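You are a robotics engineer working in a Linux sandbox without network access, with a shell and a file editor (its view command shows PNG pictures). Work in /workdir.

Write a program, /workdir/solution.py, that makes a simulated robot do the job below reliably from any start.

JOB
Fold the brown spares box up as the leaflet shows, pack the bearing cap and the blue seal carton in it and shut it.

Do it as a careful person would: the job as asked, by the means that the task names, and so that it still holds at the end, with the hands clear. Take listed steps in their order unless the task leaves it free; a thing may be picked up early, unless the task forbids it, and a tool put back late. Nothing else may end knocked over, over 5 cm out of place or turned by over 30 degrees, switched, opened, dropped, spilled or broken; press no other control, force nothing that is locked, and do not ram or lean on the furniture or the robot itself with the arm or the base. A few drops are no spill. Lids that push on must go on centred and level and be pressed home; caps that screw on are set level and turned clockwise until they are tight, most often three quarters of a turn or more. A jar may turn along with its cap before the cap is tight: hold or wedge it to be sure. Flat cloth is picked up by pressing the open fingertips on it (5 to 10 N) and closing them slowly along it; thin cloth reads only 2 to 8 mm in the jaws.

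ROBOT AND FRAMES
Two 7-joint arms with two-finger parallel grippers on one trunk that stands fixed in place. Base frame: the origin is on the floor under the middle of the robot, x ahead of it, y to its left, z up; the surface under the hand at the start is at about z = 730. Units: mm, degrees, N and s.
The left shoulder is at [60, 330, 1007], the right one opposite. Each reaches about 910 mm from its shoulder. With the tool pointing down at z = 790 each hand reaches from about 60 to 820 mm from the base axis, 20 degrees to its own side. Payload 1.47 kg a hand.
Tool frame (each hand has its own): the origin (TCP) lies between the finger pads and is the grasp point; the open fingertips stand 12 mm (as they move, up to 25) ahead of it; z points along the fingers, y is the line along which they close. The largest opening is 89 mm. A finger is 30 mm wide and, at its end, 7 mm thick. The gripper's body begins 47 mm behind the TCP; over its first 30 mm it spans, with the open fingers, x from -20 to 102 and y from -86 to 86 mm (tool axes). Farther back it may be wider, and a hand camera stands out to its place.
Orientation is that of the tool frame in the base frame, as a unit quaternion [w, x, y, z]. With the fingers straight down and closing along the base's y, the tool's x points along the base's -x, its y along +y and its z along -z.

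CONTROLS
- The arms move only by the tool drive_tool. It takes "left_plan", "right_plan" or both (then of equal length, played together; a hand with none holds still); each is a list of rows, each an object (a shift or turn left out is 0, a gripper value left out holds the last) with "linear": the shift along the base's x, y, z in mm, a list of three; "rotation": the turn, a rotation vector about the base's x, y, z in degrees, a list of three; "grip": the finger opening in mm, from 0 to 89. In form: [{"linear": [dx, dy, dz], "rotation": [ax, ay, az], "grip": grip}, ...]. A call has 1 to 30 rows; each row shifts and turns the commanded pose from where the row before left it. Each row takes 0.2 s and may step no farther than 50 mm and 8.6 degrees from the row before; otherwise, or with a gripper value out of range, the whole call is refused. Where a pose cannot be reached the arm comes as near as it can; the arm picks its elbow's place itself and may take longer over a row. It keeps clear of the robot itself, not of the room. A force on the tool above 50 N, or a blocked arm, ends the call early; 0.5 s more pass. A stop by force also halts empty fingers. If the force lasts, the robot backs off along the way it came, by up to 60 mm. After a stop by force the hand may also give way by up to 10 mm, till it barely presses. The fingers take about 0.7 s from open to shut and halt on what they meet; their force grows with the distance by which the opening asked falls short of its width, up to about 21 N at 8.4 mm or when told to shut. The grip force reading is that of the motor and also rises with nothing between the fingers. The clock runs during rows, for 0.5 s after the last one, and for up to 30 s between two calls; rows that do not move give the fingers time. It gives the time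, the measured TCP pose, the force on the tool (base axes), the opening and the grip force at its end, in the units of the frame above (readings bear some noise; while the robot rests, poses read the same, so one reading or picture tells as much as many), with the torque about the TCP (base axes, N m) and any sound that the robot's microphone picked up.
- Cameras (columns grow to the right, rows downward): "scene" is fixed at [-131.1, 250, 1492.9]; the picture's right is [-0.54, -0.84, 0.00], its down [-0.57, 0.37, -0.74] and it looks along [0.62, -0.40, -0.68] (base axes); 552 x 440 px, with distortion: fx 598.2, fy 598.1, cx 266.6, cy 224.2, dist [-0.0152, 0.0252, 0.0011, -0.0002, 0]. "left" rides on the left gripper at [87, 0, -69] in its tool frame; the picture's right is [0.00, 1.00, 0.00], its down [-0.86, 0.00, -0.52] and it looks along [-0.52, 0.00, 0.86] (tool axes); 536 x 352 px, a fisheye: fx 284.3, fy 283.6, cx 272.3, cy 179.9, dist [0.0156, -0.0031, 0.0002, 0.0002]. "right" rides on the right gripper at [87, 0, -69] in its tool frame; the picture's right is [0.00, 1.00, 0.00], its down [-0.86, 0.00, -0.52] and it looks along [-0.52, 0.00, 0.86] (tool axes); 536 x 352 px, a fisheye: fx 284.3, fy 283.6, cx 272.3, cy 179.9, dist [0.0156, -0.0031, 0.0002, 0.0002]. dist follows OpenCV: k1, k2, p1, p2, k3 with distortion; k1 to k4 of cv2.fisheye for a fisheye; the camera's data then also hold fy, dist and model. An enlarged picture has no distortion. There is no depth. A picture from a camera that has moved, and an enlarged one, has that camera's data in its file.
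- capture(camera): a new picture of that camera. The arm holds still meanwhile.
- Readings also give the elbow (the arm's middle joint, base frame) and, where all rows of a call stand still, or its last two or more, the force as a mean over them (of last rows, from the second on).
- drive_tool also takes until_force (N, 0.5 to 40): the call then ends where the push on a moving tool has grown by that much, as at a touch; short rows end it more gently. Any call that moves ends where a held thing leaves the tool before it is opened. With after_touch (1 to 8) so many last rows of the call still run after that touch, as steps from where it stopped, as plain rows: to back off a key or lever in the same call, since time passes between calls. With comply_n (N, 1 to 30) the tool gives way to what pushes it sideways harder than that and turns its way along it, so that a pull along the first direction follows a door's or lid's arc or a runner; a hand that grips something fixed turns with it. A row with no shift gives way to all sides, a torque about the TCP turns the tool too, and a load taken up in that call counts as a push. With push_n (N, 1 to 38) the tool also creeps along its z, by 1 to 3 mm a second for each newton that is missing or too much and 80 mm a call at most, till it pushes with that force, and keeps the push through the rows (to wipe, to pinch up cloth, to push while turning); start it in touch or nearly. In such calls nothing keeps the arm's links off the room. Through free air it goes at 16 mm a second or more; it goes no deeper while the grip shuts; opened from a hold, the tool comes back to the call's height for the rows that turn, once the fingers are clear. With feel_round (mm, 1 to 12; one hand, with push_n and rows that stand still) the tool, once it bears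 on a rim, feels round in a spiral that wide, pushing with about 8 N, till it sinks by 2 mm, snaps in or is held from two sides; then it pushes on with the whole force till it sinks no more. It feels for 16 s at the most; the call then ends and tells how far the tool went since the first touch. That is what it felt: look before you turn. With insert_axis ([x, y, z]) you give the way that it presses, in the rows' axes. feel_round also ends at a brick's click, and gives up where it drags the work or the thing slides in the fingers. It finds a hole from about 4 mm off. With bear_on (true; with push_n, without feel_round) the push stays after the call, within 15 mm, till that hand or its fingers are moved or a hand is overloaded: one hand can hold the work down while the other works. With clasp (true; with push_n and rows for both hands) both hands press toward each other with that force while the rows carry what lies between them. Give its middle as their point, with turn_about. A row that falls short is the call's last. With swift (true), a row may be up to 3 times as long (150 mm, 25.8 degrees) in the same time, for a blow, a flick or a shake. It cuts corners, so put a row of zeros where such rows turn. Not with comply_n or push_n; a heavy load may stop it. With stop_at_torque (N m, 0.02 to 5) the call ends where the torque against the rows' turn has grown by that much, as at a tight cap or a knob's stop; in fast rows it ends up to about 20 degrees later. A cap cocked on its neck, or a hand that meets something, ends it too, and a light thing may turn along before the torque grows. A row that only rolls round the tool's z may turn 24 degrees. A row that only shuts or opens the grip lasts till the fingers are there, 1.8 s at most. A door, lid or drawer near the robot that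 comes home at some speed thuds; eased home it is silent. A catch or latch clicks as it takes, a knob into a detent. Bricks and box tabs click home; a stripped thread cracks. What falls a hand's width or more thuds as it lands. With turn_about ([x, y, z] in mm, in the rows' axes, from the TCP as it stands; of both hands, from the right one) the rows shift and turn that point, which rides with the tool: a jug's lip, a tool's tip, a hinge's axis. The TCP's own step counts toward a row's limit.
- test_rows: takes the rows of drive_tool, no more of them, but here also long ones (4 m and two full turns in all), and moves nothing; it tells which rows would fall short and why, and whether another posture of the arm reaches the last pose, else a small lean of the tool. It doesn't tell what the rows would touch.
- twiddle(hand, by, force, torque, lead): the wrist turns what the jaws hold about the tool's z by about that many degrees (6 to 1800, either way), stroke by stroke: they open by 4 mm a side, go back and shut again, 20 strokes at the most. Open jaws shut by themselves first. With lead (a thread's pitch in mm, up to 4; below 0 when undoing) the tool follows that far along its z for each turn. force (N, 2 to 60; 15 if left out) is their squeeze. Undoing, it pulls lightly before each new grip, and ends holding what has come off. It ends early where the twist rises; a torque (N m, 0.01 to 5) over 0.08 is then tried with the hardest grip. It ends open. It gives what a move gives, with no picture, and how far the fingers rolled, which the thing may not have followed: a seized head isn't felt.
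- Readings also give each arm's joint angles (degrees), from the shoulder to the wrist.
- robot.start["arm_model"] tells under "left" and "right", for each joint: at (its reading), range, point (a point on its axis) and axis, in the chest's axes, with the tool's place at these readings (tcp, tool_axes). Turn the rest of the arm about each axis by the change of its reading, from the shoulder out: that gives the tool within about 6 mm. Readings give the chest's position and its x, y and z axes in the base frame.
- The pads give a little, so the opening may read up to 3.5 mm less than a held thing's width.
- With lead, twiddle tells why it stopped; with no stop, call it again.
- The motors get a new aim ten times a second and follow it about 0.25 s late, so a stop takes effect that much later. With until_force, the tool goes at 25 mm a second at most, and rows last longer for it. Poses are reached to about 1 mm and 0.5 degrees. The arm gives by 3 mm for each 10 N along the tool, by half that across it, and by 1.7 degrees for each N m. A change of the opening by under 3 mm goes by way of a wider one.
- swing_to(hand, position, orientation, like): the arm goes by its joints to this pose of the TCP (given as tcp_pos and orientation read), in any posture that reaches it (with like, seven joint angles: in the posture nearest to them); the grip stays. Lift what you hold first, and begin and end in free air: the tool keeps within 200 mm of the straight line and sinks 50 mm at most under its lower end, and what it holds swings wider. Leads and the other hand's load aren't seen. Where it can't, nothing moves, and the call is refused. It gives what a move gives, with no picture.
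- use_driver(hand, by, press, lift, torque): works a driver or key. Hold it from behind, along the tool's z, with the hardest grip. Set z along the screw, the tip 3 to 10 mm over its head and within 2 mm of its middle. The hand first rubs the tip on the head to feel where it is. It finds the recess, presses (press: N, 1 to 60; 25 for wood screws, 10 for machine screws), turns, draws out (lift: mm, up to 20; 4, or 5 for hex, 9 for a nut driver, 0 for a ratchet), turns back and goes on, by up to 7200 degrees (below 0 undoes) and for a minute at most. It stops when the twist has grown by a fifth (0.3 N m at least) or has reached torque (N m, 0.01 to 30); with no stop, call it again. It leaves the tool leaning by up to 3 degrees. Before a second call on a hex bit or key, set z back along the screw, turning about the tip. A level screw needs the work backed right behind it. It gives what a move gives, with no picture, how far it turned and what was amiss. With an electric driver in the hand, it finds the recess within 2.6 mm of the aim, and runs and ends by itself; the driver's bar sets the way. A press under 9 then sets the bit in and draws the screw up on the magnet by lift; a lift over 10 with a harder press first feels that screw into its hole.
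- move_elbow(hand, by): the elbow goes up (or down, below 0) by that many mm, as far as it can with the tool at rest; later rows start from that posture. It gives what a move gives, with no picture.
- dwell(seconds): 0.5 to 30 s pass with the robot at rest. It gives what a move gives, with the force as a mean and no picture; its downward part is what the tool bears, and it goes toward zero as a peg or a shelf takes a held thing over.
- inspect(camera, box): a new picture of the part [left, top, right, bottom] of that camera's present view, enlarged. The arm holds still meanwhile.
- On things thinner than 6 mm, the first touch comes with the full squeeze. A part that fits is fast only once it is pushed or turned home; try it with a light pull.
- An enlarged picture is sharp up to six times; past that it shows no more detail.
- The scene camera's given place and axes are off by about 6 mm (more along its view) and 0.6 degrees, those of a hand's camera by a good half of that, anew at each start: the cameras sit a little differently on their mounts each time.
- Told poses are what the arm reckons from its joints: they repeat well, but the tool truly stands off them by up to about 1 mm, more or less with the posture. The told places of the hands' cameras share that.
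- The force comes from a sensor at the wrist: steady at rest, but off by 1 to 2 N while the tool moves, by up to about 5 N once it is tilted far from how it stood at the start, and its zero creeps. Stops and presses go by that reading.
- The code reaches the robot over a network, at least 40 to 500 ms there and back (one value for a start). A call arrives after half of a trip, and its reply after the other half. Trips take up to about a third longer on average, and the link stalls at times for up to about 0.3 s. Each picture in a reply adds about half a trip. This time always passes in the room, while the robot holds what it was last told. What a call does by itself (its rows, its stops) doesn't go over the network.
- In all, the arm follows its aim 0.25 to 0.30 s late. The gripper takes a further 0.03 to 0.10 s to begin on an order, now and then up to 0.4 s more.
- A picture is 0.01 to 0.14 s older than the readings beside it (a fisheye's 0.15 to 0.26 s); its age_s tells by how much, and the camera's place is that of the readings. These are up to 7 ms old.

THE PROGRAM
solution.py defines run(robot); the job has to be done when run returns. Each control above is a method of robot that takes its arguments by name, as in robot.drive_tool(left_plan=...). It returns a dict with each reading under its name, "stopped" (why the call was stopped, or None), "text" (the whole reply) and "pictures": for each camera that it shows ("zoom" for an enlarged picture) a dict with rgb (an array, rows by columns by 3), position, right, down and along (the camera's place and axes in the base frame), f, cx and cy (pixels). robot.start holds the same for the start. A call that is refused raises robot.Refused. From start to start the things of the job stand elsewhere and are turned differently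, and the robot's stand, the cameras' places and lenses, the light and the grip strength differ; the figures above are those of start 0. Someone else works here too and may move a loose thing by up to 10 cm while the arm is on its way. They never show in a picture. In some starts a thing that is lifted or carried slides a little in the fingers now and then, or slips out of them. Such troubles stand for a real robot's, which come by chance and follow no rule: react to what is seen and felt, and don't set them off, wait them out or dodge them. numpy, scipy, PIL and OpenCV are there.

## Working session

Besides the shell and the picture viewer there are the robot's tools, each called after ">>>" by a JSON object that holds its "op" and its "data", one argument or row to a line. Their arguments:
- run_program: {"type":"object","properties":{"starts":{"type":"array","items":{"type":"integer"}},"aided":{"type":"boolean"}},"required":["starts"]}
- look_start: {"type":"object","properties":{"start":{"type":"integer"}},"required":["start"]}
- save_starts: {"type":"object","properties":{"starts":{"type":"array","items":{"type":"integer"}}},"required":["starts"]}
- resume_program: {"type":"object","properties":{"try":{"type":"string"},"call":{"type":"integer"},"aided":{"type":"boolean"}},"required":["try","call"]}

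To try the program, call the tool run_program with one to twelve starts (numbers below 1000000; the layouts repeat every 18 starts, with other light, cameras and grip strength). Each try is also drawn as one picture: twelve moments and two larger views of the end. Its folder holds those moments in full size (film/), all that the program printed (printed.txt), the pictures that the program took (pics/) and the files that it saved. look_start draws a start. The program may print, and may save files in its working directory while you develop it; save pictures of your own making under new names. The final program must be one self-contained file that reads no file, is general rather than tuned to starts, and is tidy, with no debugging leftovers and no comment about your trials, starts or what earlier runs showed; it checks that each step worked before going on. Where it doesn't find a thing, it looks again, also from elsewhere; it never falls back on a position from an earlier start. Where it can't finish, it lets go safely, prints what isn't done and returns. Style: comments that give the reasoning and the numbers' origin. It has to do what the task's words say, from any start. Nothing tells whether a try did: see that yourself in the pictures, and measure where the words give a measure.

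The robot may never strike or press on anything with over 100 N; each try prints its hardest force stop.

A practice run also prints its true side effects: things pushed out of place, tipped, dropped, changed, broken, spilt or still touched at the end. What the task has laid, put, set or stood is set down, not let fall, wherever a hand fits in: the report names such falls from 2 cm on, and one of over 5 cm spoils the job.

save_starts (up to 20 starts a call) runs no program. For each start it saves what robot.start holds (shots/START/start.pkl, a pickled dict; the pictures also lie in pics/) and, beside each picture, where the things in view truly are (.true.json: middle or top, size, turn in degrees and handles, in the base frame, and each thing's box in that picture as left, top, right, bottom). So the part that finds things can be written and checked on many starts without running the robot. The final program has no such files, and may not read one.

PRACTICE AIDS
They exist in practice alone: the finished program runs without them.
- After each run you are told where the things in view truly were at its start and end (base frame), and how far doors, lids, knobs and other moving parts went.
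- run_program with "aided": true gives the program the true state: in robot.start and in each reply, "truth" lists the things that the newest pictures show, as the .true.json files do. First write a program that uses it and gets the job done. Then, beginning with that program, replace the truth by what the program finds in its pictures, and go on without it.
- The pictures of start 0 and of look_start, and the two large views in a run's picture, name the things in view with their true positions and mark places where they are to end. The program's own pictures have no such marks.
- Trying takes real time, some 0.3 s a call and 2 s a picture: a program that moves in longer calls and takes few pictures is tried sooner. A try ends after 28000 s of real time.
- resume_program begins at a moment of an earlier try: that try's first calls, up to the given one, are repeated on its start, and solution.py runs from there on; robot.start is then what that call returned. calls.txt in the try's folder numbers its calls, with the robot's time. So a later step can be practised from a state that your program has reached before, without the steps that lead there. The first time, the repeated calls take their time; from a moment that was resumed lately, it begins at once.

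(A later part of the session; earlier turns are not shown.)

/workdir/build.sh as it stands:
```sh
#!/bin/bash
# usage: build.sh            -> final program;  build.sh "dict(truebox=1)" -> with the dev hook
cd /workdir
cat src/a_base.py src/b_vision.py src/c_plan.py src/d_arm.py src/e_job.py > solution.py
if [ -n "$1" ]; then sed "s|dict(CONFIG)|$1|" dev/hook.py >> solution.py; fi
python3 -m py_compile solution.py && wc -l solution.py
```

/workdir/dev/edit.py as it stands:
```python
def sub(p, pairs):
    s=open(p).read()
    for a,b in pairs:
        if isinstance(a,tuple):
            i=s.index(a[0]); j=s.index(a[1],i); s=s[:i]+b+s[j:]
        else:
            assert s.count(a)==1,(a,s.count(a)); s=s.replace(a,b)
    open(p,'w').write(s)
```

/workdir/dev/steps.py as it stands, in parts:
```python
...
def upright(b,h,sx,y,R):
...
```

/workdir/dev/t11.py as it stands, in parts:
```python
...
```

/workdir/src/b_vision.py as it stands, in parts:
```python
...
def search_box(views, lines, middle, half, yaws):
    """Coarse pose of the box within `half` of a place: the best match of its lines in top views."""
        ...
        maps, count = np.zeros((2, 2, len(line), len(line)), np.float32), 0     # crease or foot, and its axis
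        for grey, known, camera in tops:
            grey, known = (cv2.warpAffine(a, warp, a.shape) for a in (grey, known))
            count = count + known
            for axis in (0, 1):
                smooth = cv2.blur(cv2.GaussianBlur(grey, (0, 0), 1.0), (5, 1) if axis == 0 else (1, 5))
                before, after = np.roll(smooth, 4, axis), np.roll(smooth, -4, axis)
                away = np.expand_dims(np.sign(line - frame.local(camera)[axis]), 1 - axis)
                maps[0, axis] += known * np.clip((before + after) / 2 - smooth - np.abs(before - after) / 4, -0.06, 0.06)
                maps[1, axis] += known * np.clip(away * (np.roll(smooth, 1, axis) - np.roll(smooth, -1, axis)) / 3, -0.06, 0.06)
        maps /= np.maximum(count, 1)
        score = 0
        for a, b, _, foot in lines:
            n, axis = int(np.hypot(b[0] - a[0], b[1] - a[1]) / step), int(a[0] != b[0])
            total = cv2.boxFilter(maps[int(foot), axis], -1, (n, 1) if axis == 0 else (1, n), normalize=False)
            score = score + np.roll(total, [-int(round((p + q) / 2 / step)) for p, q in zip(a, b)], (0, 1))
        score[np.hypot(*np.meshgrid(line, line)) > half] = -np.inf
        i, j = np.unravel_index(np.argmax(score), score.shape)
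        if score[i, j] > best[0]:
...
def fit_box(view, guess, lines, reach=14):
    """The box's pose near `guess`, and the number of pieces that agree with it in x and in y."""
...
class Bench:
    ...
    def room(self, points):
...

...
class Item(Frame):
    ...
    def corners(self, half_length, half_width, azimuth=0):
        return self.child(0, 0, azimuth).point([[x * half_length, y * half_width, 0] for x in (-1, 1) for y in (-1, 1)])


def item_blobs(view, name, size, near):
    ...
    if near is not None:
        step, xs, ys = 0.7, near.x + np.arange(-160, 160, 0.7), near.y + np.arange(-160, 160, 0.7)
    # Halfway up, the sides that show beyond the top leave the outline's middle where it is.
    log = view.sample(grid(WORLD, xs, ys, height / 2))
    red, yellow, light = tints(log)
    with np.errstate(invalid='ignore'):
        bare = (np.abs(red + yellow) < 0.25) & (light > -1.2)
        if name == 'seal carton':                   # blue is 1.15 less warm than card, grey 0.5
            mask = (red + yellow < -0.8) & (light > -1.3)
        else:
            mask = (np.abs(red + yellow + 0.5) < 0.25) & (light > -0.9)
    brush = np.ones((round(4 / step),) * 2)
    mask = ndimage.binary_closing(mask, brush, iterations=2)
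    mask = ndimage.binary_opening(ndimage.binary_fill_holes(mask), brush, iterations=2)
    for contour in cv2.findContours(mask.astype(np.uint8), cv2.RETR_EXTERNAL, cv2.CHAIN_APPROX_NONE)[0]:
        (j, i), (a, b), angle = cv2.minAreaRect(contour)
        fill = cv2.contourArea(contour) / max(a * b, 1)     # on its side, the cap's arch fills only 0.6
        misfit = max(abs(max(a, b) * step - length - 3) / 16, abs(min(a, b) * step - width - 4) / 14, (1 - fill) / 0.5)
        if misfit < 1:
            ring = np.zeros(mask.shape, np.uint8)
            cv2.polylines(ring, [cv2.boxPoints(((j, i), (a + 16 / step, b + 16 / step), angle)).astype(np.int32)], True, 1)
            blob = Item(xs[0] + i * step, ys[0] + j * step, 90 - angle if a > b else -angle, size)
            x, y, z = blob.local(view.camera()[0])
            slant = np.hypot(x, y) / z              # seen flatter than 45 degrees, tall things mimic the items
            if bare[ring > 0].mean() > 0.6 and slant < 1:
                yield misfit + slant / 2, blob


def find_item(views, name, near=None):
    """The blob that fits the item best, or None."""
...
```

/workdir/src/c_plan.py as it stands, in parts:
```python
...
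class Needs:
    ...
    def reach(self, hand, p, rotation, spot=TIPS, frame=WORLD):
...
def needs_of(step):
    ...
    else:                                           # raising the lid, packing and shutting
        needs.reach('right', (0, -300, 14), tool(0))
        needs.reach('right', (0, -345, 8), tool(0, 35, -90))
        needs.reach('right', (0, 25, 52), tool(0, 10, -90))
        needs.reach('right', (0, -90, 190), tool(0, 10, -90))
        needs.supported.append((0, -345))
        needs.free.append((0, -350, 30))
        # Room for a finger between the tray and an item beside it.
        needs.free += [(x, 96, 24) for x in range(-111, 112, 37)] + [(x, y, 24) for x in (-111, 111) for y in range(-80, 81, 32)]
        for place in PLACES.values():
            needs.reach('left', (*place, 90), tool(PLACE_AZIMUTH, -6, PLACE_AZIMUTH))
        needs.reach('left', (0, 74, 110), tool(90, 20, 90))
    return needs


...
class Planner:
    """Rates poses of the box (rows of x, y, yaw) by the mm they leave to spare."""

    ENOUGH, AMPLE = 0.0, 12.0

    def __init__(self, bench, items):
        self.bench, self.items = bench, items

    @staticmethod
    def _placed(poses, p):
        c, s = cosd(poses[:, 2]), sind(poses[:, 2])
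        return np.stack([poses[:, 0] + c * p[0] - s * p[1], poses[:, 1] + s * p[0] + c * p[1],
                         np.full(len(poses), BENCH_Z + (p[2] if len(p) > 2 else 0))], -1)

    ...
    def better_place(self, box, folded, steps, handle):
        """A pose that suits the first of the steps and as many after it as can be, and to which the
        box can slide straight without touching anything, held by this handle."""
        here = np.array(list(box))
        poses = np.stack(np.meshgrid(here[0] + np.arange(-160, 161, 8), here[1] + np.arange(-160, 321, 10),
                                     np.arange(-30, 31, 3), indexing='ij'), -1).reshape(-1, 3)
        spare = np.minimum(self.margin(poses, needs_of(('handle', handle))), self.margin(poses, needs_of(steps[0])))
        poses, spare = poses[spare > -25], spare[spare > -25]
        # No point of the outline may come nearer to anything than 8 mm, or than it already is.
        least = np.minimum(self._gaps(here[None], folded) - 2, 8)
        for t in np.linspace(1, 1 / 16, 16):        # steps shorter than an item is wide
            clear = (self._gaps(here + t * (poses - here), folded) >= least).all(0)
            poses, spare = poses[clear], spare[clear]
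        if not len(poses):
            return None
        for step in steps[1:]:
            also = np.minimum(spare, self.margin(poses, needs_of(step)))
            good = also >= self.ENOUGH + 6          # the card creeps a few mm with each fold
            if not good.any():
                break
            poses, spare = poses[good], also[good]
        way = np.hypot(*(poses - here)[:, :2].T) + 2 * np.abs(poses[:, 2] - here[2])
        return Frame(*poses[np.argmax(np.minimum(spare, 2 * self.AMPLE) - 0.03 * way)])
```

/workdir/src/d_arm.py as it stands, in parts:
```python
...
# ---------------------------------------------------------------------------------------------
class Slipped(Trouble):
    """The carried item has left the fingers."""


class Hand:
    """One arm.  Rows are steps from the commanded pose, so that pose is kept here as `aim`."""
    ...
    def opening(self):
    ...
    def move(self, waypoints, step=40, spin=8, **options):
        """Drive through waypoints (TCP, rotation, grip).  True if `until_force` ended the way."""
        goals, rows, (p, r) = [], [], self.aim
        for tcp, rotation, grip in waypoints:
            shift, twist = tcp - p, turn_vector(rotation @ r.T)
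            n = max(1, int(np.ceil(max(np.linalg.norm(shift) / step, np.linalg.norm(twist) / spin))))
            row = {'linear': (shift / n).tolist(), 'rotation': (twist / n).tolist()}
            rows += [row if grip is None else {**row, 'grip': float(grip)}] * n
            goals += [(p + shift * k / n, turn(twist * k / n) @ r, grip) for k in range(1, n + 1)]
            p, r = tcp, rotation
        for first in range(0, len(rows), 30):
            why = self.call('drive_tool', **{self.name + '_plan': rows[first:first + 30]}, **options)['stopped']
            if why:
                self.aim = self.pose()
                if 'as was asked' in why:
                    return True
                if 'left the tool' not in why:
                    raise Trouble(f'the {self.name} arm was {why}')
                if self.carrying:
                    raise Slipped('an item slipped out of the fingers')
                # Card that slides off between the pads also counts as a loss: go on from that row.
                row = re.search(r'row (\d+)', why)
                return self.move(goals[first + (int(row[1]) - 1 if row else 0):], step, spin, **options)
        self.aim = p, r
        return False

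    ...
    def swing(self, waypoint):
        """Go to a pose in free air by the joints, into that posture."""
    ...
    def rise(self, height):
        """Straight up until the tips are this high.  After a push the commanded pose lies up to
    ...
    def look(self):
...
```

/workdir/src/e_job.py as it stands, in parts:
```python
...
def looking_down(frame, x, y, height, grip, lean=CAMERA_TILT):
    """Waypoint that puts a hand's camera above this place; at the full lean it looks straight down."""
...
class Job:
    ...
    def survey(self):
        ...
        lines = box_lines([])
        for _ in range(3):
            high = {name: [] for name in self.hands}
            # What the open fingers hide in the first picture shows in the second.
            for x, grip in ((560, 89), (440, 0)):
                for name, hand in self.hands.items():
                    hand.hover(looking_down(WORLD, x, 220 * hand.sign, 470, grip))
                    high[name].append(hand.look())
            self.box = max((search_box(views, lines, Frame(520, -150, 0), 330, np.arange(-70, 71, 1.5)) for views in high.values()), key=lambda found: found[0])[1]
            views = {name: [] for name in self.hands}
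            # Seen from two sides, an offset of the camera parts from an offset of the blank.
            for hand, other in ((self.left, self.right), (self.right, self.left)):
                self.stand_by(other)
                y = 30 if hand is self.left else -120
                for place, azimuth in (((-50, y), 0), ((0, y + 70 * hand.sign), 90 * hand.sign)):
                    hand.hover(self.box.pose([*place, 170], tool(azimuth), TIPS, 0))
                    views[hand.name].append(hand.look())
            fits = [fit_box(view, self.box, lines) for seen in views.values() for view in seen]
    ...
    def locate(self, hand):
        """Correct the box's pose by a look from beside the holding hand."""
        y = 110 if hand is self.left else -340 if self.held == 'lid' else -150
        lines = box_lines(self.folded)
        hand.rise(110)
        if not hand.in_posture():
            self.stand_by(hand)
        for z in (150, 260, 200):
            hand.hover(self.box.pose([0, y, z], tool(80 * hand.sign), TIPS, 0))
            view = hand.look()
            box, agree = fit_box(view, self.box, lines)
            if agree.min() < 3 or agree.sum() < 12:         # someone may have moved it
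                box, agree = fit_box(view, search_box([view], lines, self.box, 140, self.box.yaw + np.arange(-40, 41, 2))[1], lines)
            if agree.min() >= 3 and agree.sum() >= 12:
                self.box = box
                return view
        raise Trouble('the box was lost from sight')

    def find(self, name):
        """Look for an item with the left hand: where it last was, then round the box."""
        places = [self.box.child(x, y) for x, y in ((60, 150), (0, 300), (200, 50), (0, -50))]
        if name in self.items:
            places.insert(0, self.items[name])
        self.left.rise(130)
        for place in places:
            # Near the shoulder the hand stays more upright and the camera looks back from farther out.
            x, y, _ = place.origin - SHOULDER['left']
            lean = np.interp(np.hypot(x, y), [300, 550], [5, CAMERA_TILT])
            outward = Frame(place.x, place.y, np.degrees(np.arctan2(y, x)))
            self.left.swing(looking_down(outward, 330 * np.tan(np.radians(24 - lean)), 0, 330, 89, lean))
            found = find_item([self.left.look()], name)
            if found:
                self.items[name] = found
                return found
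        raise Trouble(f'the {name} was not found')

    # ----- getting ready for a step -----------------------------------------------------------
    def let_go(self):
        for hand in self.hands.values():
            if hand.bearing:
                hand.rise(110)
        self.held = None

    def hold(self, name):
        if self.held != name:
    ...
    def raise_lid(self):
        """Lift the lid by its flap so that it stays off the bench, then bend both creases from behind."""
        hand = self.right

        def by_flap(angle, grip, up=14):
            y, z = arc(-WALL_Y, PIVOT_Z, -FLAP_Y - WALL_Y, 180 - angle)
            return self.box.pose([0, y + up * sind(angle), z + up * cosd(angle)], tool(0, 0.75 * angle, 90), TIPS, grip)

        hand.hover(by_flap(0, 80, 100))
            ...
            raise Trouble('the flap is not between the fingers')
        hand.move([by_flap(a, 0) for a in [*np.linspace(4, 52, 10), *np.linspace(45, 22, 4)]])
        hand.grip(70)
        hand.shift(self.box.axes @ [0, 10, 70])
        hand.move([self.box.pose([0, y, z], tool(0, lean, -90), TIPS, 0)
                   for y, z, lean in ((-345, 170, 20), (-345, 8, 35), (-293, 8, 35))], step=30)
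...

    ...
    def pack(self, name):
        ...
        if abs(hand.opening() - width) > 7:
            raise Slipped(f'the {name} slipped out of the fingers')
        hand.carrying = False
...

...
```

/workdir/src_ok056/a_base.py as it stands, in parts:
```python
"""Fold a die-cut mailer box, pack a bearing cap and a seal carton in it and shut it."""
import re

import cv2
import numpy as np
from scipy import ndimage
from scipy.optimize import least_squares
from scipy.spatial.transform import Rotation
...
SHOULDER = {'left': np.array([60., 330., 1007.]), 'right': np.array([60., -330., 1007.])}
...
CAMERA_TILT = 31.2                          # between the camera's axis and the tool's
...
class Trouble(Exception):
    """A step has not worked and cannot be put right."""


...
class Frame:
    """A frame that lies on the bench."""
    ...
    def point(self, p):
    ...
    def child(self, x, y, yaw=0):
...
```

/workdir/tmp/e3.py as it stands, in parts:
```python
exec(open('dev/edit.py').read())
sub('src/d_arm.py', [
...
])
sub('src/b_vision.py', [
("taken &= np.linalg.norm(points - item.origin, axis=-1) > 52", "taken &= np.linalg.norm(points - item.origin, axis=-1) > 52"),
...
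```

View /workdir/tmp/a.png

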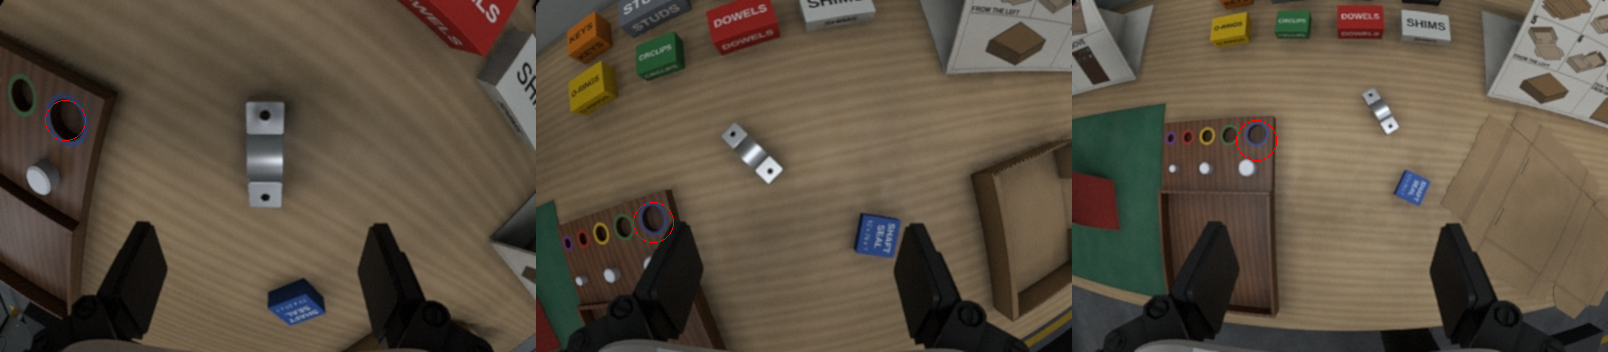

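```bash
cd /workdir && cat > tmp/e4.py <<'EOF'
exec(open('dev/edit.py').read())
sub('src/b_vision.py', [
("""            mask = (red + yellow < -0.8) & (light > -1.3)
        else:
            mask = (np.abs(red + yellow + 0.5) < 0.25) & (light > -0.9)
""", """            coloured = (red + yellow < -0.8) & (light > -1.3)
        else:
            coloured = (np.abs(red + yellow + 0.5) < 0.25) & (light > -0.9)
"""),
("mask = ndimage.binary_closing(mask, brush, iterations=2)", "mask = ndimage.binary_closing(coloured, brush, iterations=2)"),
("""            ring = np.zeros(mask.shape, np.uint8)
""", """            ring, body = np.zeros((2, *mask.shape), np.uint8)
            cv2.fillPoly(body, [contour], 1)
"""),
("""            if bare[ring > 0].mean() > 0.6 and slant < 1:
""", """            solid = coloured[body > 0].mean() > 0.65        # unlike a blue ring on the gauge caddy
            COVER.append((name, round(float(coloured[body > 0].mean()), 2), round(blob.x), round(blob.y))) if bare[ring > 0].mean() > 0.6 and slant < 1 else 0
            if solid and bare[ring > 0].mean() > 0.6 and slant < 1:
"""),
])
EOF
python3 tmp/e4.py; sed -i 's/^n=ok=0/n=ok=0; COVER=[]/' dev/t11.py; echo "for k in ITEMS: print(sorted(c[1:] for c in globals().get('COVER',[]) if c[0]==k)[:12])" >> dev/t11.py; python3 dev/t11.py 056 053 052 | tail -6; sed -i '/COVER.append/d' src/b_vision.py
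```

```text
056_start7/look_0339.pkl ['pack', 'find'] seal carton [426.6 154.8 -90. ] (45, 22, 45) err 14.0 339
056_start8/look_0008.pkl ['survey', 'survey'] seal carton [456.9 -52.1  19.7] (45, 22, 45) err 17.5 8
056_start8/look_0299.pkl ['pack_all', 'pack'] seal carton [444.8 -29.8  30.5] (45, 45, 22) err 8.1 299
350 252
[(0.91, 433, -114), (0.92, 431, -115), (0.92, 432, -119), (0.93, 435, -116), (0.93, 529, 161), (0.93, 879, 171), (0.94, 343, 98), (0.94, 407, -183), (0.94, 472, -107), (0.95, 407, -181), (0.95, 432, -128), (0.96, 433, -116)]
[(0.21, 626, 368), (0.21, 635, 361), (0.22, 631, 313), (0.22, 632, 368), (0.23, 635, 319), (0.23, 736, 415), (0.24, 630, 263), (0.24, 631, 363), (0.24, 635, 365), (0.25, 634, 268), (0.86, 565, 99), (0.86, 648, 333)]
```

```bash
cd /workdir && cat > tmp/e5.py <<'EOF'
exec(open('dev/edit.py').read())
sub('src/e_job.py', [
(("    def find(self, name):", "    # ----- getting ready"),
'''    def look_down_for(self, name, place):
        # Near the shoulder the hand stays more upright and the camera looks back from farther out.
        x, y, _ = place.origin - SHOULDER['left']
        lean = np.interp(np.hypot(x, y), [300, 550], [5, CAMERA_TILT])
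        outward = Frame(place.x, place.y, np.degrees(np.arctan2(y, x)))
        self.left.swing(looking_down(outward, 330 * np.tan(np.radians(24 - lean)), 0, 330, 89, lean))
        return find_item([self.left.look()], name)

    def find(self, name):
        """Look for an item with the left hand: where it last was, then round the box."""
        places = [self.box.child(x, y) for x, y in ((60, 150), (0, 300), (200, 50), (0, -50), (-100, 170))]
        if name in self.items:
            places.insert(0, self.items[name])
        self.left.rise(130)
        for place in places:
            found = self.look_down_for(name, place)
            if found and np.linalg.norm(found.origin - place.origin) > 45:      # a finger may hide part of it
                found = self.look_down_for(name, found)
            if found:
                self.items[name] = found
                return found
        raise Trouble(f'the {name} was not found')

'''),
])
EOF
python3 tmp/e5.py; ./build.sh "dict(resume=[('056_start7',255,dict())])"
```

```text
1595 solution.py
```

>>> {"op": "resume_program", "data": {
  "try": "056_start7",
  "call": 255,
  "aided": true
}}

```text
start 7: the program ran to its end; ended at 749 s after 144 calls; force stops 0; side effects: none; picture: runs/057_start7/film.png
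truly, at the start (base frame, mm): brown spares box middle [475.0, -197.0, 732.0], turned 136.0 degrees; bearing cap middle [375.0, 50.0, 742.0], turned -161.0 degrees; brown spares box inside top [474.0, -198.0, 733.0], turned 136.0 degrees; blue seal carton middle [414.0, 161.0, 741.0], turned -178.0 degrees; brown spares box right front ear middle [460.0, -28.0, 732.0], turned to -0.0 degrees (shut 90.0, open 0.0); brown spares box left back ear middle [490.0, -365.0, 732.0], turned to 0.0 degrees (shut 90.0, open 0.0); brown spares box inner wall middle [592.0, -74.0, 732.0], turned to 0.0 degrees (shut 90.0, open 0.0); brown spares box wall top middle [572.0, -94.0, 732.0], turned to 0.0 degrees (shut 90.0, open 0.0); brown spares box back wall middle [398.0, -278.0, 732.0], turned to 0.0 degrees (shut 90.0, open 0.0); brown spares box left side middle [567.0, -284.0, 732.0], turned to 0.0 degrees (shut 90.0, open 0.0); brown spares box left lid wing middle [406.0, -439.0, 732.0], turned to 0.0 degrees (shut 90.0, open 0.0); brown spares box front wall middle [552.0, -115.0, 732.0], turned to -0.0 degrees (shut 90.0, open 0.0); brown spares box lid middle [324.0, -356.0, 732.0], turned to -0.0 degrees (shut 90.0, open 0.0); red stock carton middle [788.0, 140.0, 750.0], turned -89.0 degrees; brown spares box right side middle [383.0, -109.0, 732.0], turned to -0.0 degrees (shut 90.0, open 0.0); leaflet middle [764.0, -306.0, 863.0], turned -93.0 degrees
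truly, at the end (base frame, mm): brown spares box wall top middle [431.0, -110.0, 783.0], turned to 81.0 degrees (shut 90.0, open 0.0); brown spares box front wall middle [431.0, -107.0, 757.0], turned to 89.5 degrees (shut 90.0, open 0.0); brown spares box lid flap middle [432.0, -118.0, 764.0], turned to 88.1 degrees (shut 90.0, open 0.0); brown spares box inner wall middle [432.0, -114.0, 758.0], turned to 98.0 degrees (shut 90.0, open 0.0); brown spares box lid middle [445.0, -199.0, 784.0], turned to 91.5 degrees (shut 90.0, open 0.0); brown spares box right lid wing middle [351.0, -211.0, 764.0], turned to 95.2 degrees (shut 90.0, open 0.0); brown spares box left lid wing middle [539.0, -181.0, 764.0], turned to 94.5 degrees (shut 90.0, open 0.0); brown spares box right side middle [344.0, -208.0, 757.0], turned to 89.9 degrees (shut 90.0, open 0.0); brown spares box left side middle [544.0, -176.0, 757.0], turned to 90.1 degrees (shut 90.0, open 0.0); brown spares box back wall middle [458.0, -279.0, 757.0], turned to 87.5 degrees (shut 90.0, open 0.0); leaflet middle [766.0, -306.0, 863.0], turned -93.0 degrees; gauge caddy middle [441.0, 395.0, 748.0], turned -90.0 degrees
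truly, parts that move: brown spares box right front ear turns from 90 (shut) to 0 (open) degrees: -0 at the start, -53.5 to 152.4 on the way, 89.6 at the end; brown spares box left back ear turns from 90 (shut) to 0 (open) degrees: 0 at the start, -68 to 157.9 on the way, 89.5 at the end; brown spares box inner wall turns from 90 (shut) to 0 (open) degrees: 0 at the start, 0 to 109.6 on the way, 98 at the end; brown spares box wall top turns from 90 (shut) to 0 (open) degrees: 0 at the start, 0 to 97.3 on the way, 81 at the end; brown spares box back wall turns from 90 (shut) to 0 (open) degrees: 0 at the start, -0.2 to 90.5 on the way, 87.5 at the end; brown spares box left side turns from 90 (shut) to 0 (open) degrees: 0 at the start, 0 to 157.6 on the way, 90.1 at the end; brown spares box left lid wing turns from 90 (shut) to 0 (open) degrees: 0 at the start, 0 to 163.8 on the way, 94.5 at the end; brown spares box front wall turns from 90 (shut) to 0 (open) degrees: -0 at the start, -0 to 90.5 on the way, 89.5 at the end
Trying again: the bearing cap is not between the fingers
The box is folded, packed and shut.
```

```bash
cd /workdir && cut -c1-150 runs/057_start7/log.txt | sed 's/ o \[[^]]*\]//' | awk 'NR<=18 || (NR>=30 && NR<=68)'
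```

```text
===== ('make_ready', 'back', 36) call 255 [ 432.6 -162.8 8.3] Ls=90 Rs=90 LF=90 RF=90 LB=88 RB=85 fw=90 wt=81 iw=98 Lw=95 Rw=95 fl=82
256 501s let_go.rise l [ -3.6 -169.4 8.7] F [ 1.3 -2. 6.3] g0.0 | | [ 2.2 -7. -0.5]
257 502s let_go.rise l [ -5.7 -166.4 15. ] F [ 0.2 0.2 -0.2] g0.0 | | [ 3.3 -8.7 -0.5]
258 503s let_go.rise l [ -5.5 -164.8 108. ] F [ 0.3 0.7 -1. ] g0.0 | | [ 3.3 -8.7 -0.5]
259 504s stand_by.rise r [ -92.2 -240.5 132.5] F [ 0.2 -0.1 0.2] g41.9 | | [ 3.3 -8.7 -0.5]
260 507s stand_by.hover r [ -0.5 -340.2 230. ] F [0.1 0.2 0.5] g0.0 | | [ 3.3 -8.7 -0.5]
261 509s hold.hover l [ 0.1 17.2 114.7] F [0.2 0.2 0. ] g0.0 | | [ 3.2 -8.7 -0.5]
262 510s make_ready.hold l [ 0.6 16.2 15.5] F [0.4 0. 0.3] g0.0 | | [ 3.2 -8.7 -0.5]
263 512s bear_down.touch l [ 0.2 16.6 8.8] F [0.4 0.6 0.4] g0.0 | | [ 3.2 -8.4 -0.5] T
264 514s hold.bear_down l [ 1.4 15.1 8.1] F [-3. 6. 17.7] g0.0 | | [ 2.5 -7. -0.4]
265 516s hold.bear_down l [ 1.4 15.2 8.4] F [-1. 0.3 18.6] g0.0 | | [ 2.5 -7. -0.4]
266 518s locate.hover r [ 0.1 -150.2 150.3] F [-0. -0.1 0.2] g0.0 | | [ 2.5 -7. -0.5]
located [ 429.1 -156.7 8.7] err [ 0. -0.4 -0.1]
269 523s raise_lid.hover r [ -0.4 -300.8 110.9] F [-0.1 0.2 0.4] g79.5 | | [-0.1 -0.6 0. ]
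270 524s fold.raise_lid r [ -0.4 -300.6 25.3] F [-0.1 0.2 0.2] g79.5 | | [ 0. -0.6 0.1]
271 528s fold.raise_lid r [ -0.5 -301. 15.3] F [-0.4 -0.7 0.5] g6.9 | fl=85 | [ 0. -0.6 0.1]
272 529s raise_lid.grip r [ -0.4 -299.9 15.5] F [-1.1 1.8 0.1] g2.6 | fl=90 | [ 0. -0.6 0.1]
273 533s fold.raise_lid r [ 0.3 -280.2 95.1] F [ 1.2 -0.9 1. ] g3.3 | lid=4 fl=84 | [-0.3 -0.3 -0.1]
284 556s locate.hover l [ 0.5 109.8 150.9] F [-0.4 0.2 -0.4] g0.0 | | [ 0.9 -3. -0.4]
located [ 427.6 -154.2 8.8] err [-0.1 -0.3 -0.2]
287 560s look_down_for.swing l [-32.3 222.6 214.1] F [ 0.2 0.2 -0.4] g0.0 | | [-0.1 -0.4 -0.2]
288 562s swing.grip l [-34.9 225.6 226.4] F [ 0.4 0.3 -0.4] g88.8 | | [-0.1 -0.4 -0.2]
item bearing cap [374.6 51.2 19.4] (80, 24, 24) err [-0. -1.3 0.4]
291 566s pack.swing l [-20.3 210.9 152.8] F [ 0. 0.1 -0.6] g88.8 | | [-0.1 -0.3 -0.2]
292 567s pack_next.pack l [-21.7 211.5 98.4] F [-0. -0.1 -0.3] g88.8 | | [-0.1 -0.3 -0.2]
item bearing cap [372.9 49.4 19.4] (80, 24, 24) err [ 2.1 -0.1 0.4]
295 570s pack_next.pack l [-21.3 211.2 74. ] F [ 0.1 -0. -0.3] g47.9 | | [-0.1 -0.3 -0.2]
296 573s pack_next.pack l [-21.1 211. 8.2] F [ 0. 0.1 -0.5] g47.9 | | [-0.1 -0.3 -0.2]
297 575s pack.grip l [-21.2 211.2 6.5] F [-0.1 -0.1 -0.3] g0.0 | | [-0.1 -0.3 -0.2]
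PRINT Trying again: the bearing cap is not between the fingers
298 576s get_clear.rise l [-21.5 211.4 130.2] F [-0.1 -0.2 -0.4] g0.0 | | [-0.1 -0.3 -0.2]
299 579s locate.hover l [ -0.3 110.7 149.4] F [ 0. 0.3 -0.7] g0.0 | | [-0.1 -0.3 -0.2]
located [ 427.7 -154.1 8.9] err [-0. -0.3 -0.1]
302 583s look_down_for.swing l [-31.8 225.2 214. ] F [ 0.1 0.1 -0.3] g0.0 | | [ 0. -0.3 -0.1]
303 585s swing.grip l [-34.2 228. 226.4] F [ 0.2 0.1 -0.4] g88.8 | | [ 0. -0.3 -0.1]
item bearing cap [430.1 -23. 33.1] (80, 24, 24) err [ 0.5 0.9 -0.9]
306 588s look_down_for.swing l [-12.6 175.3 218.1] F [-0.1 0.6 -0.3] g88.8 | | [ 0. -0.3 -0.1]
item bearing cap [430. -22.8 33.7] (80, 24, 24) err [ 0.4 0.6 -0.3]
309 591s stand_by.hover r [ 9.8 -381.8 229.5] F [-0.1 -0.1 0.8] g0.0 | | [-0. -0.3 -0.1]
310 595s locate.hover l [ 0.7 110.3 150.4] F [-0.2 -0.1 -0.3] g0.0 | | [ 0. -0.3 -0.1]
located [ 427.6 -154.2 8.8] err [-0. -0.4 -0.2]
313 600s pack.slide_box l [ 0.5 83.5 35.9] F [ 0. 0. -0.6] g43.9 | | [-0. -0.4 -0.2]
314 601s slide_box.grip l [-0. 83.4 34. ] F [-0.2 0.1 -0.4] g9.6 | iw=100 | [-0.2 -0.4 -0.2]
315 604s pack.slide_box l [10. 41.2 34. ] F [-0.3 0.1 -0.5] g9.6 | iw=99 bw=34 lid=11 | [-10.3 42.1 -0.2]
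316 605s slide_box.grip l [ 0.5 83.1 35.4] F [-0.2 0.1 -0.5] g43.6 | iw=98 | [-0.8 -0.2 -0. ]
317 606s slide_box.rise l [ 0.2 84.1 111.5] F [-0.1 0. -0.6] g43.6 | | [-0.8 -0.2 -0. ]
318 608s stand_by.rise l [ 0.5 83.3 131.2] F [-0.1 0. -0.3] g43.6 | | [-0.8 -0.2 -0. ]
319 610s stand_by.hover l [ 0.6 230. 230. ] F [ 0.2 -0.1 -0.9] g0.0 | | [-0.8 -0.2 -0. ]
320 612s locate.hover l [ 2. 110.2 152.1] F [-0.2 0.3 -0.5] g0.0 | | [-0.7 -0.1 0. ]
located [ 443.8 -194.3 8.9] err [-0.6 -0.3 -0.1]
323 617s look_down_for.swing l [-19.4 213.7 206.5] F [ 0.3 0.5 -0.3] g0.0 | | [-0.6 -0.4 -0.1]
324 618s swing.grip l [-22.9 218.4 218.1] F [ 0.6 0.5 -0.4] g88.8 | | [-0.6 -0.4 -0.1]
item bearing cap [430.2 -22.2 33.7] (80, 24, 24) err [-0.1 0.3 -0.3]
327 622s pack.swing l [ 13.4 172.3 152.6] F [-0.1 0. -0.7] g88.8 | | [-0.6 -0.3 -0.1]
328 623s pack_next.pack l [ 12.5 172. 97.4] F [ 0.2 0.2 -0.3] g88.8 | | [-0.6 -0.3 -0.1]
item bearing cap [427.8 -23.8 33.7] (80, 24, 24) err [ 2.8 0.3 -0.3]
331 626s pack_next.pack l [ 12.9 171.9 74.1] F [-0.2 0.1 -0.3] g47.5 | | [-0.6 -0.3 -0.1]
```

```bash
cd /workdir; grep -h "fold.raise_lid r" runs/056_start{1,2,3,9}/log.txt | sed 's/ o \[[^]]*\]//' | cut -c1-120 | awk '{print}' | head -12; awk 'length>120 {print FILENAME": "FNR": "length}' src/*.py; grep -n "^import\|^from" src/*.py; python3 -m pyflakes solution.py 2>&1 | head
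```

```text
247 540s fold.raise_lid r [ 0.2 -299.6 25.5] F [-0.1 -0.5 0.3] g80.2 | | [-1.4 0.6 0. ]
249 545s fold.raise_lid r [ 0.8 -279.6 96.4] F [ 2.3 -3.7 1.7] g3.0 | lid=11 fl=82 | [-1.7 -0.1 -0. ]
251 549s fold.raise_lid r [ -0.4 -266.8 171.4] F [-0.1 -0.8 0.5] g69.5 | bw=6 | [-1.6 -0.1 0.1]
252 552s fold.raise_lid r [ 0.7 -293.3 8.9] F [-0.1 -3.4 1.4] g0.0 | lid=5 fl=87 | [-1.7 -0.1 -0. ]
253 557s fold.raise_lid r [ 0.2 -10.9 165.7] F [-1. -4.9 4.7] g0.0 | bw=90 lid=35 fl=75 | [-1.8 -0.2 -0.1]
254 561s fold.raise_lid r [ -0. -231.3 124.6] F [-0.2 -1.1 0.9] g0.0 | LB=90 lid=13 | [-1.7 -0.1 -0. ]
255 562s fold.raise_lid r [ -0.1 -309.1 140.6] F [ 0.1 -0.7 0.9] g0.0 | RB=88 bw=37 | [-1.8 -0.2 -0.1]
303 553s fold.raise_lid r [ -0.3 -300. 25.3] F [-0.3 0.2 -0.3] g80.1 | | [-0.8 0.5 0.1]
305 558s fold.raise_lid r [ -0.5 -279.6 95.4] F [ 1.4 -2.6 0.7] g3.1 | lid=12 fl=82 | [-1. 0. -0.1]
307 560s fold.raise_lid r [ -1.2 -266.7 170.3] F [ 0.3 0.6 -0.4] g69.6 | bw=6 | [-1. 0.1 -0.2]
308 564s fold.raise_lid r [ -1.1 -293.5 8.7] F [-0.1 -2. -0.2] g0.0 | fl=86 | [-1. -0.2 -0.1]
309 568s fold.raise_lid r [ -0.8 -10.9 164.7] F [-0.4 -1.4 1. ] g0.0 | bw=90 lid=35 fl=81 | [-1. -0.1 -0.2]
src/b_vision.py: 101: 121
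src/b_vision.py: 102: 128
src/b_vision.py: 308: 123
src/c_plan.py: 148: 129
src/e_job.py: 40: 163
src/e_job.py: 89: 132
src/a_base.py:2:import re
src/a_base.py:4:import cv2
src/a_base.py:5:import numpy as np
src/a_base.py:6:from scipy import ndimage
src/a_base.py:7:from scipy.optimize import least_squares
src/a_base.py:8:from scipy.spatial.transform import Rotation
python3.13: No module named pyflakes
```

```bash
cd /workdir && cat > tmp/e6.py <<'EOF'
exec(open('dev/edit.py').read())
sub('src/a_base.py', [
('''"""Fold a die-cut mailer box, pack a bearing cap and a seal carton in it and shut it."""''',
'''"""Fold a die-cut mailer box, pack a bearing cap and a seal carton in it and shut it.

The folds follow the leaflet: sides, ears, front wall with its inner wall, flap and wings, back
wall and lid.  For each one a hand presses the card onto the bench, the other hand's camera finds
the box by its creases, and that hand bends the panel far enough over that it springs back to about
upright.  Between folds the box is slid along the bench where the arms need reach or room.
"""'''),
('''    """A step has not worked and cannot be put right."""''', '''    """A step has not worked."""'''),
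])
sub('src/d_arm.py', [
('''class Slipped(Trouble):
    """The carried item has left the fingers."""


''', ''),
("raise Slipped('an item", "raise Trouble('an item"),
])
sub('src/b_vision.py', [
("""                maps[0, axis] += known * np.clip((before + after) / 2 - smooth - np.abs(before - after) / 4, -0.06, 0.06)
                maps[1, axis] += known * np.clip(away * (np.roll(smooth, 1, axis) - np.roll(smooth, -1, axis)) / 3, -0.06, 0.06)
""", """                crease = (before + after) / 2 - smooth - np.abs(before - after) / 4
                foot = away * (np.roll(smooth, 1, axis) - np.roll(smooth, -1, axis)) / 3
                maps[:, axis] += known * np.clip([crease, foot], -0.06, 0.06)       # a crease is about that deep
"""),
("""        misfit = max(abs(max(a, b) * step - length - 3) / 16, abs(min(a, b) * step - width - 4) / 14, (1 - fill) / 0.5)
""", """        misfit = max(abs(max(a, b) * step - length - 3) / 16, abs(min(a, b) * step - width - 4) / 14,
                     (1 - fill) / 0.5)              # blur and visible sides add 3 to 4 mm
"""),
("""            cv2.polylines(ring, [cv2.boxPoints(((j, i), (a + 16 / step, b + 16 / step), angle)).astype(np.int32)], True, 1)
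""", """            around = cv2.boxPoints(((j, i), (a + 16 / step, b + 16 / step), angle))
            cv2.polylines(ring, [around.astype(np.int32)], True, 1)
"""),
("""        return self.child(0, 0, azimuth).point([[x * half_length, y * half_width, 0] for x in (-1, 1) for y in (-1, 1)])
""", """        signs = np.array([[x, y, 0] for x in (-1, 1) for y in (-1, 1)])
        return self.child(0, 0, azimuth).point(signs * [half_length, half_width, 0])
"""),
])
sub('src/c_plan.py', [
("""        needs.free += [(x, 96, 24) for x in range(-111, 112, 37)] + [(x, y, 24) for x in (-111, 111) for y in range(-80, 81, 32)]
""", """        needs.free += [(x, 96, 24) for x in range(-111, 112, 37)]
        needs.free += [(x, y, 24) for x in (-111, 111) for y in range(-80, 81, 32)]
"""),
("    ENOUGH, AMPLE = 0.0, 12.0\n\n", ""),
("good = also >= self.ENOUGH + 6          # the card", "good = also >= 6                        # the card"),
("""        return Frame(*poses[np.argmax(np.minimum(spare, 2 * self.AMPLE) - 0.03 * way)])
""", """        return Frame(*poses[np.argmax(np.minimum(spare, 24) - 0.03 * way)])     # beyond 24 mm, the shortest way
"""),
])
sub('src/e_job.py', [
("""            self.box = max((search_box(views, lines, Frame(520, -150, 0), 330, np.arange(-70, 71, 1.5)) for views in high.values()), key=lambda found: found[0])[1]
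""", """            # The search covers all of the bench that both arms reach.
            matches = [search_box(seen, lines, Frame(520, -150, 0), 330, np.arange(-70, 71, 1.5))
                       for seen in high.values()]
            self.box = max(matches, key=lambda match: match[0])[1]
"""),
("""                box, agree = fit_box(view, search_box([view], lines, self.box, 140, self.box.yaw + np.arange(-40, 41, 2))[1], lines)
""", """                _, box = search_box([view], lines, self.box, 140, self.box.yaw + np.arange(-40, 41, 2))
                box, agree = fit_box(view, box, lines)
"""),
("raise Slipped(f'the", "raise Trouble(f'the"),
("""*np.linspace(45, 22, 4)]])
""", """*np.linspace(45, 22, 4)]])
        if hand.opening() < 1:
            raise Trouble('the flap slipped out of the fingers')
"""),
])
EOF
python3 tmp/e6.py; ./build.sh; awk 'length>120 {print FILENAME": "FNR": "length}' src/*.py; sed -n '/def pad(self/,/def lid_pusher/p' src/e_job.py | head -40; grep -n "Slipped" solution.py
```

```text
1484 solution.py
    def pad(self, finger, y, z, lean, opening):
        """The tip of the outer (1) or the inner (-1) finger at this place, the jaws across the front wall."""
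        return self.box.pose([0, y, z], tool(0, lean, 90), [0, -finger * opening / 2, tip_z(opening)], opening)

    def curl_front_wall(self, attempt):
        """The outer pad raises the wall, bends both outer creases and lets them spring back.  The
        inner wall then stands about upright, 130 mm from the middle."""
        self.scoop(PANELS['front'], FRONT_EDGE - WALL_Y, attempt, chain=True)
        up = [self.pad(1, *arc(WALL_Y, PIVOT_Z, 91, a), lean, opening) for a, lean, opening in zip(
            np.linspace(50, 93, 7), np.maximum(np.linspace(20, -4, 7), 0), np.linspace(75, 34, 7))]
        over = [self.pad(1, *arc(92, RIM_Z, 40, a), 0, 30) for a in (114, 126, 138, 150, 162)]
        self.left.move(up, step=15)
        self.left.move(over, step=15)
        self.left.move((up + over)[-2:1:-1] + [self.pad(1, 152, 120, 20, 60)], step=25)

    def lay_inner_wall(self):
        """Shut fingers lay the inner wall over the ears.  Then they rub outward along it, which
        draws the wall upright and brings them to a known place on it.  True if they bear on it."""
        hand, way = self.left, []
        for wall, bend, lean in ((50, 35, 18), (60, 44, 14), (68, 54, 10), (75, 66, 6), (80, 78, 3)):
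            # The inner wall's outer face, 36 mm from the fold, at these angles of wall and fold.
            y, z = arc(*arc(*arc(WALL_Y, PIVOT_Z, ROLL_Y - WALL_Y, wall), 36, wall + bend), CARD / 2, wall + bend - 90)
            way.append(self.pad(-1, y + 6, z, lean, 0))
        hand.move([self.pad(1, 158, 120, 20, 0), self.pad(-1, 158, 74, 20, 0)], step=25)
        free = hand.force()
        hand.move(way, step=15)
        # Pressed down next to the fold, the wall's top bends before the inner wall's crease gives.
        hand.move([self.pad(-1, 70, 52, 0, 0)], step=4)
        load = (hand.wait(1) - free)[2]             # the creases push back with 6 N
        hand.move([self.pad(-1, 44, 46, 0, 0)], step=8)
        hand.move([self.pad(-1, 43, 62, 0, 0)], step=8)
        return load > 2.5

    def roll_front_wall(self, attempt):
        """Raise the front wall, roll its inner half over the ears and squeeze its tabs home."""
        hand, pad = self.left, self.pad
        if hand.clicks >= 2:                        # both tabs went home before a try was broken off
            return
        self.right_sides()
        if not self.wall_curled:
```

```bash
cd /workdir && python3 - <<'EOF'
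exec(open('dev/edit.py').read())
sub('src/e_job.py', [("Then they rub outward along it, which\n", "Then they rub toward its free edge, which\n")])
EOF
./build.sh; rm -rf src_ok058; cp -r src src_ok058
```

```text
1484 solution.py
```

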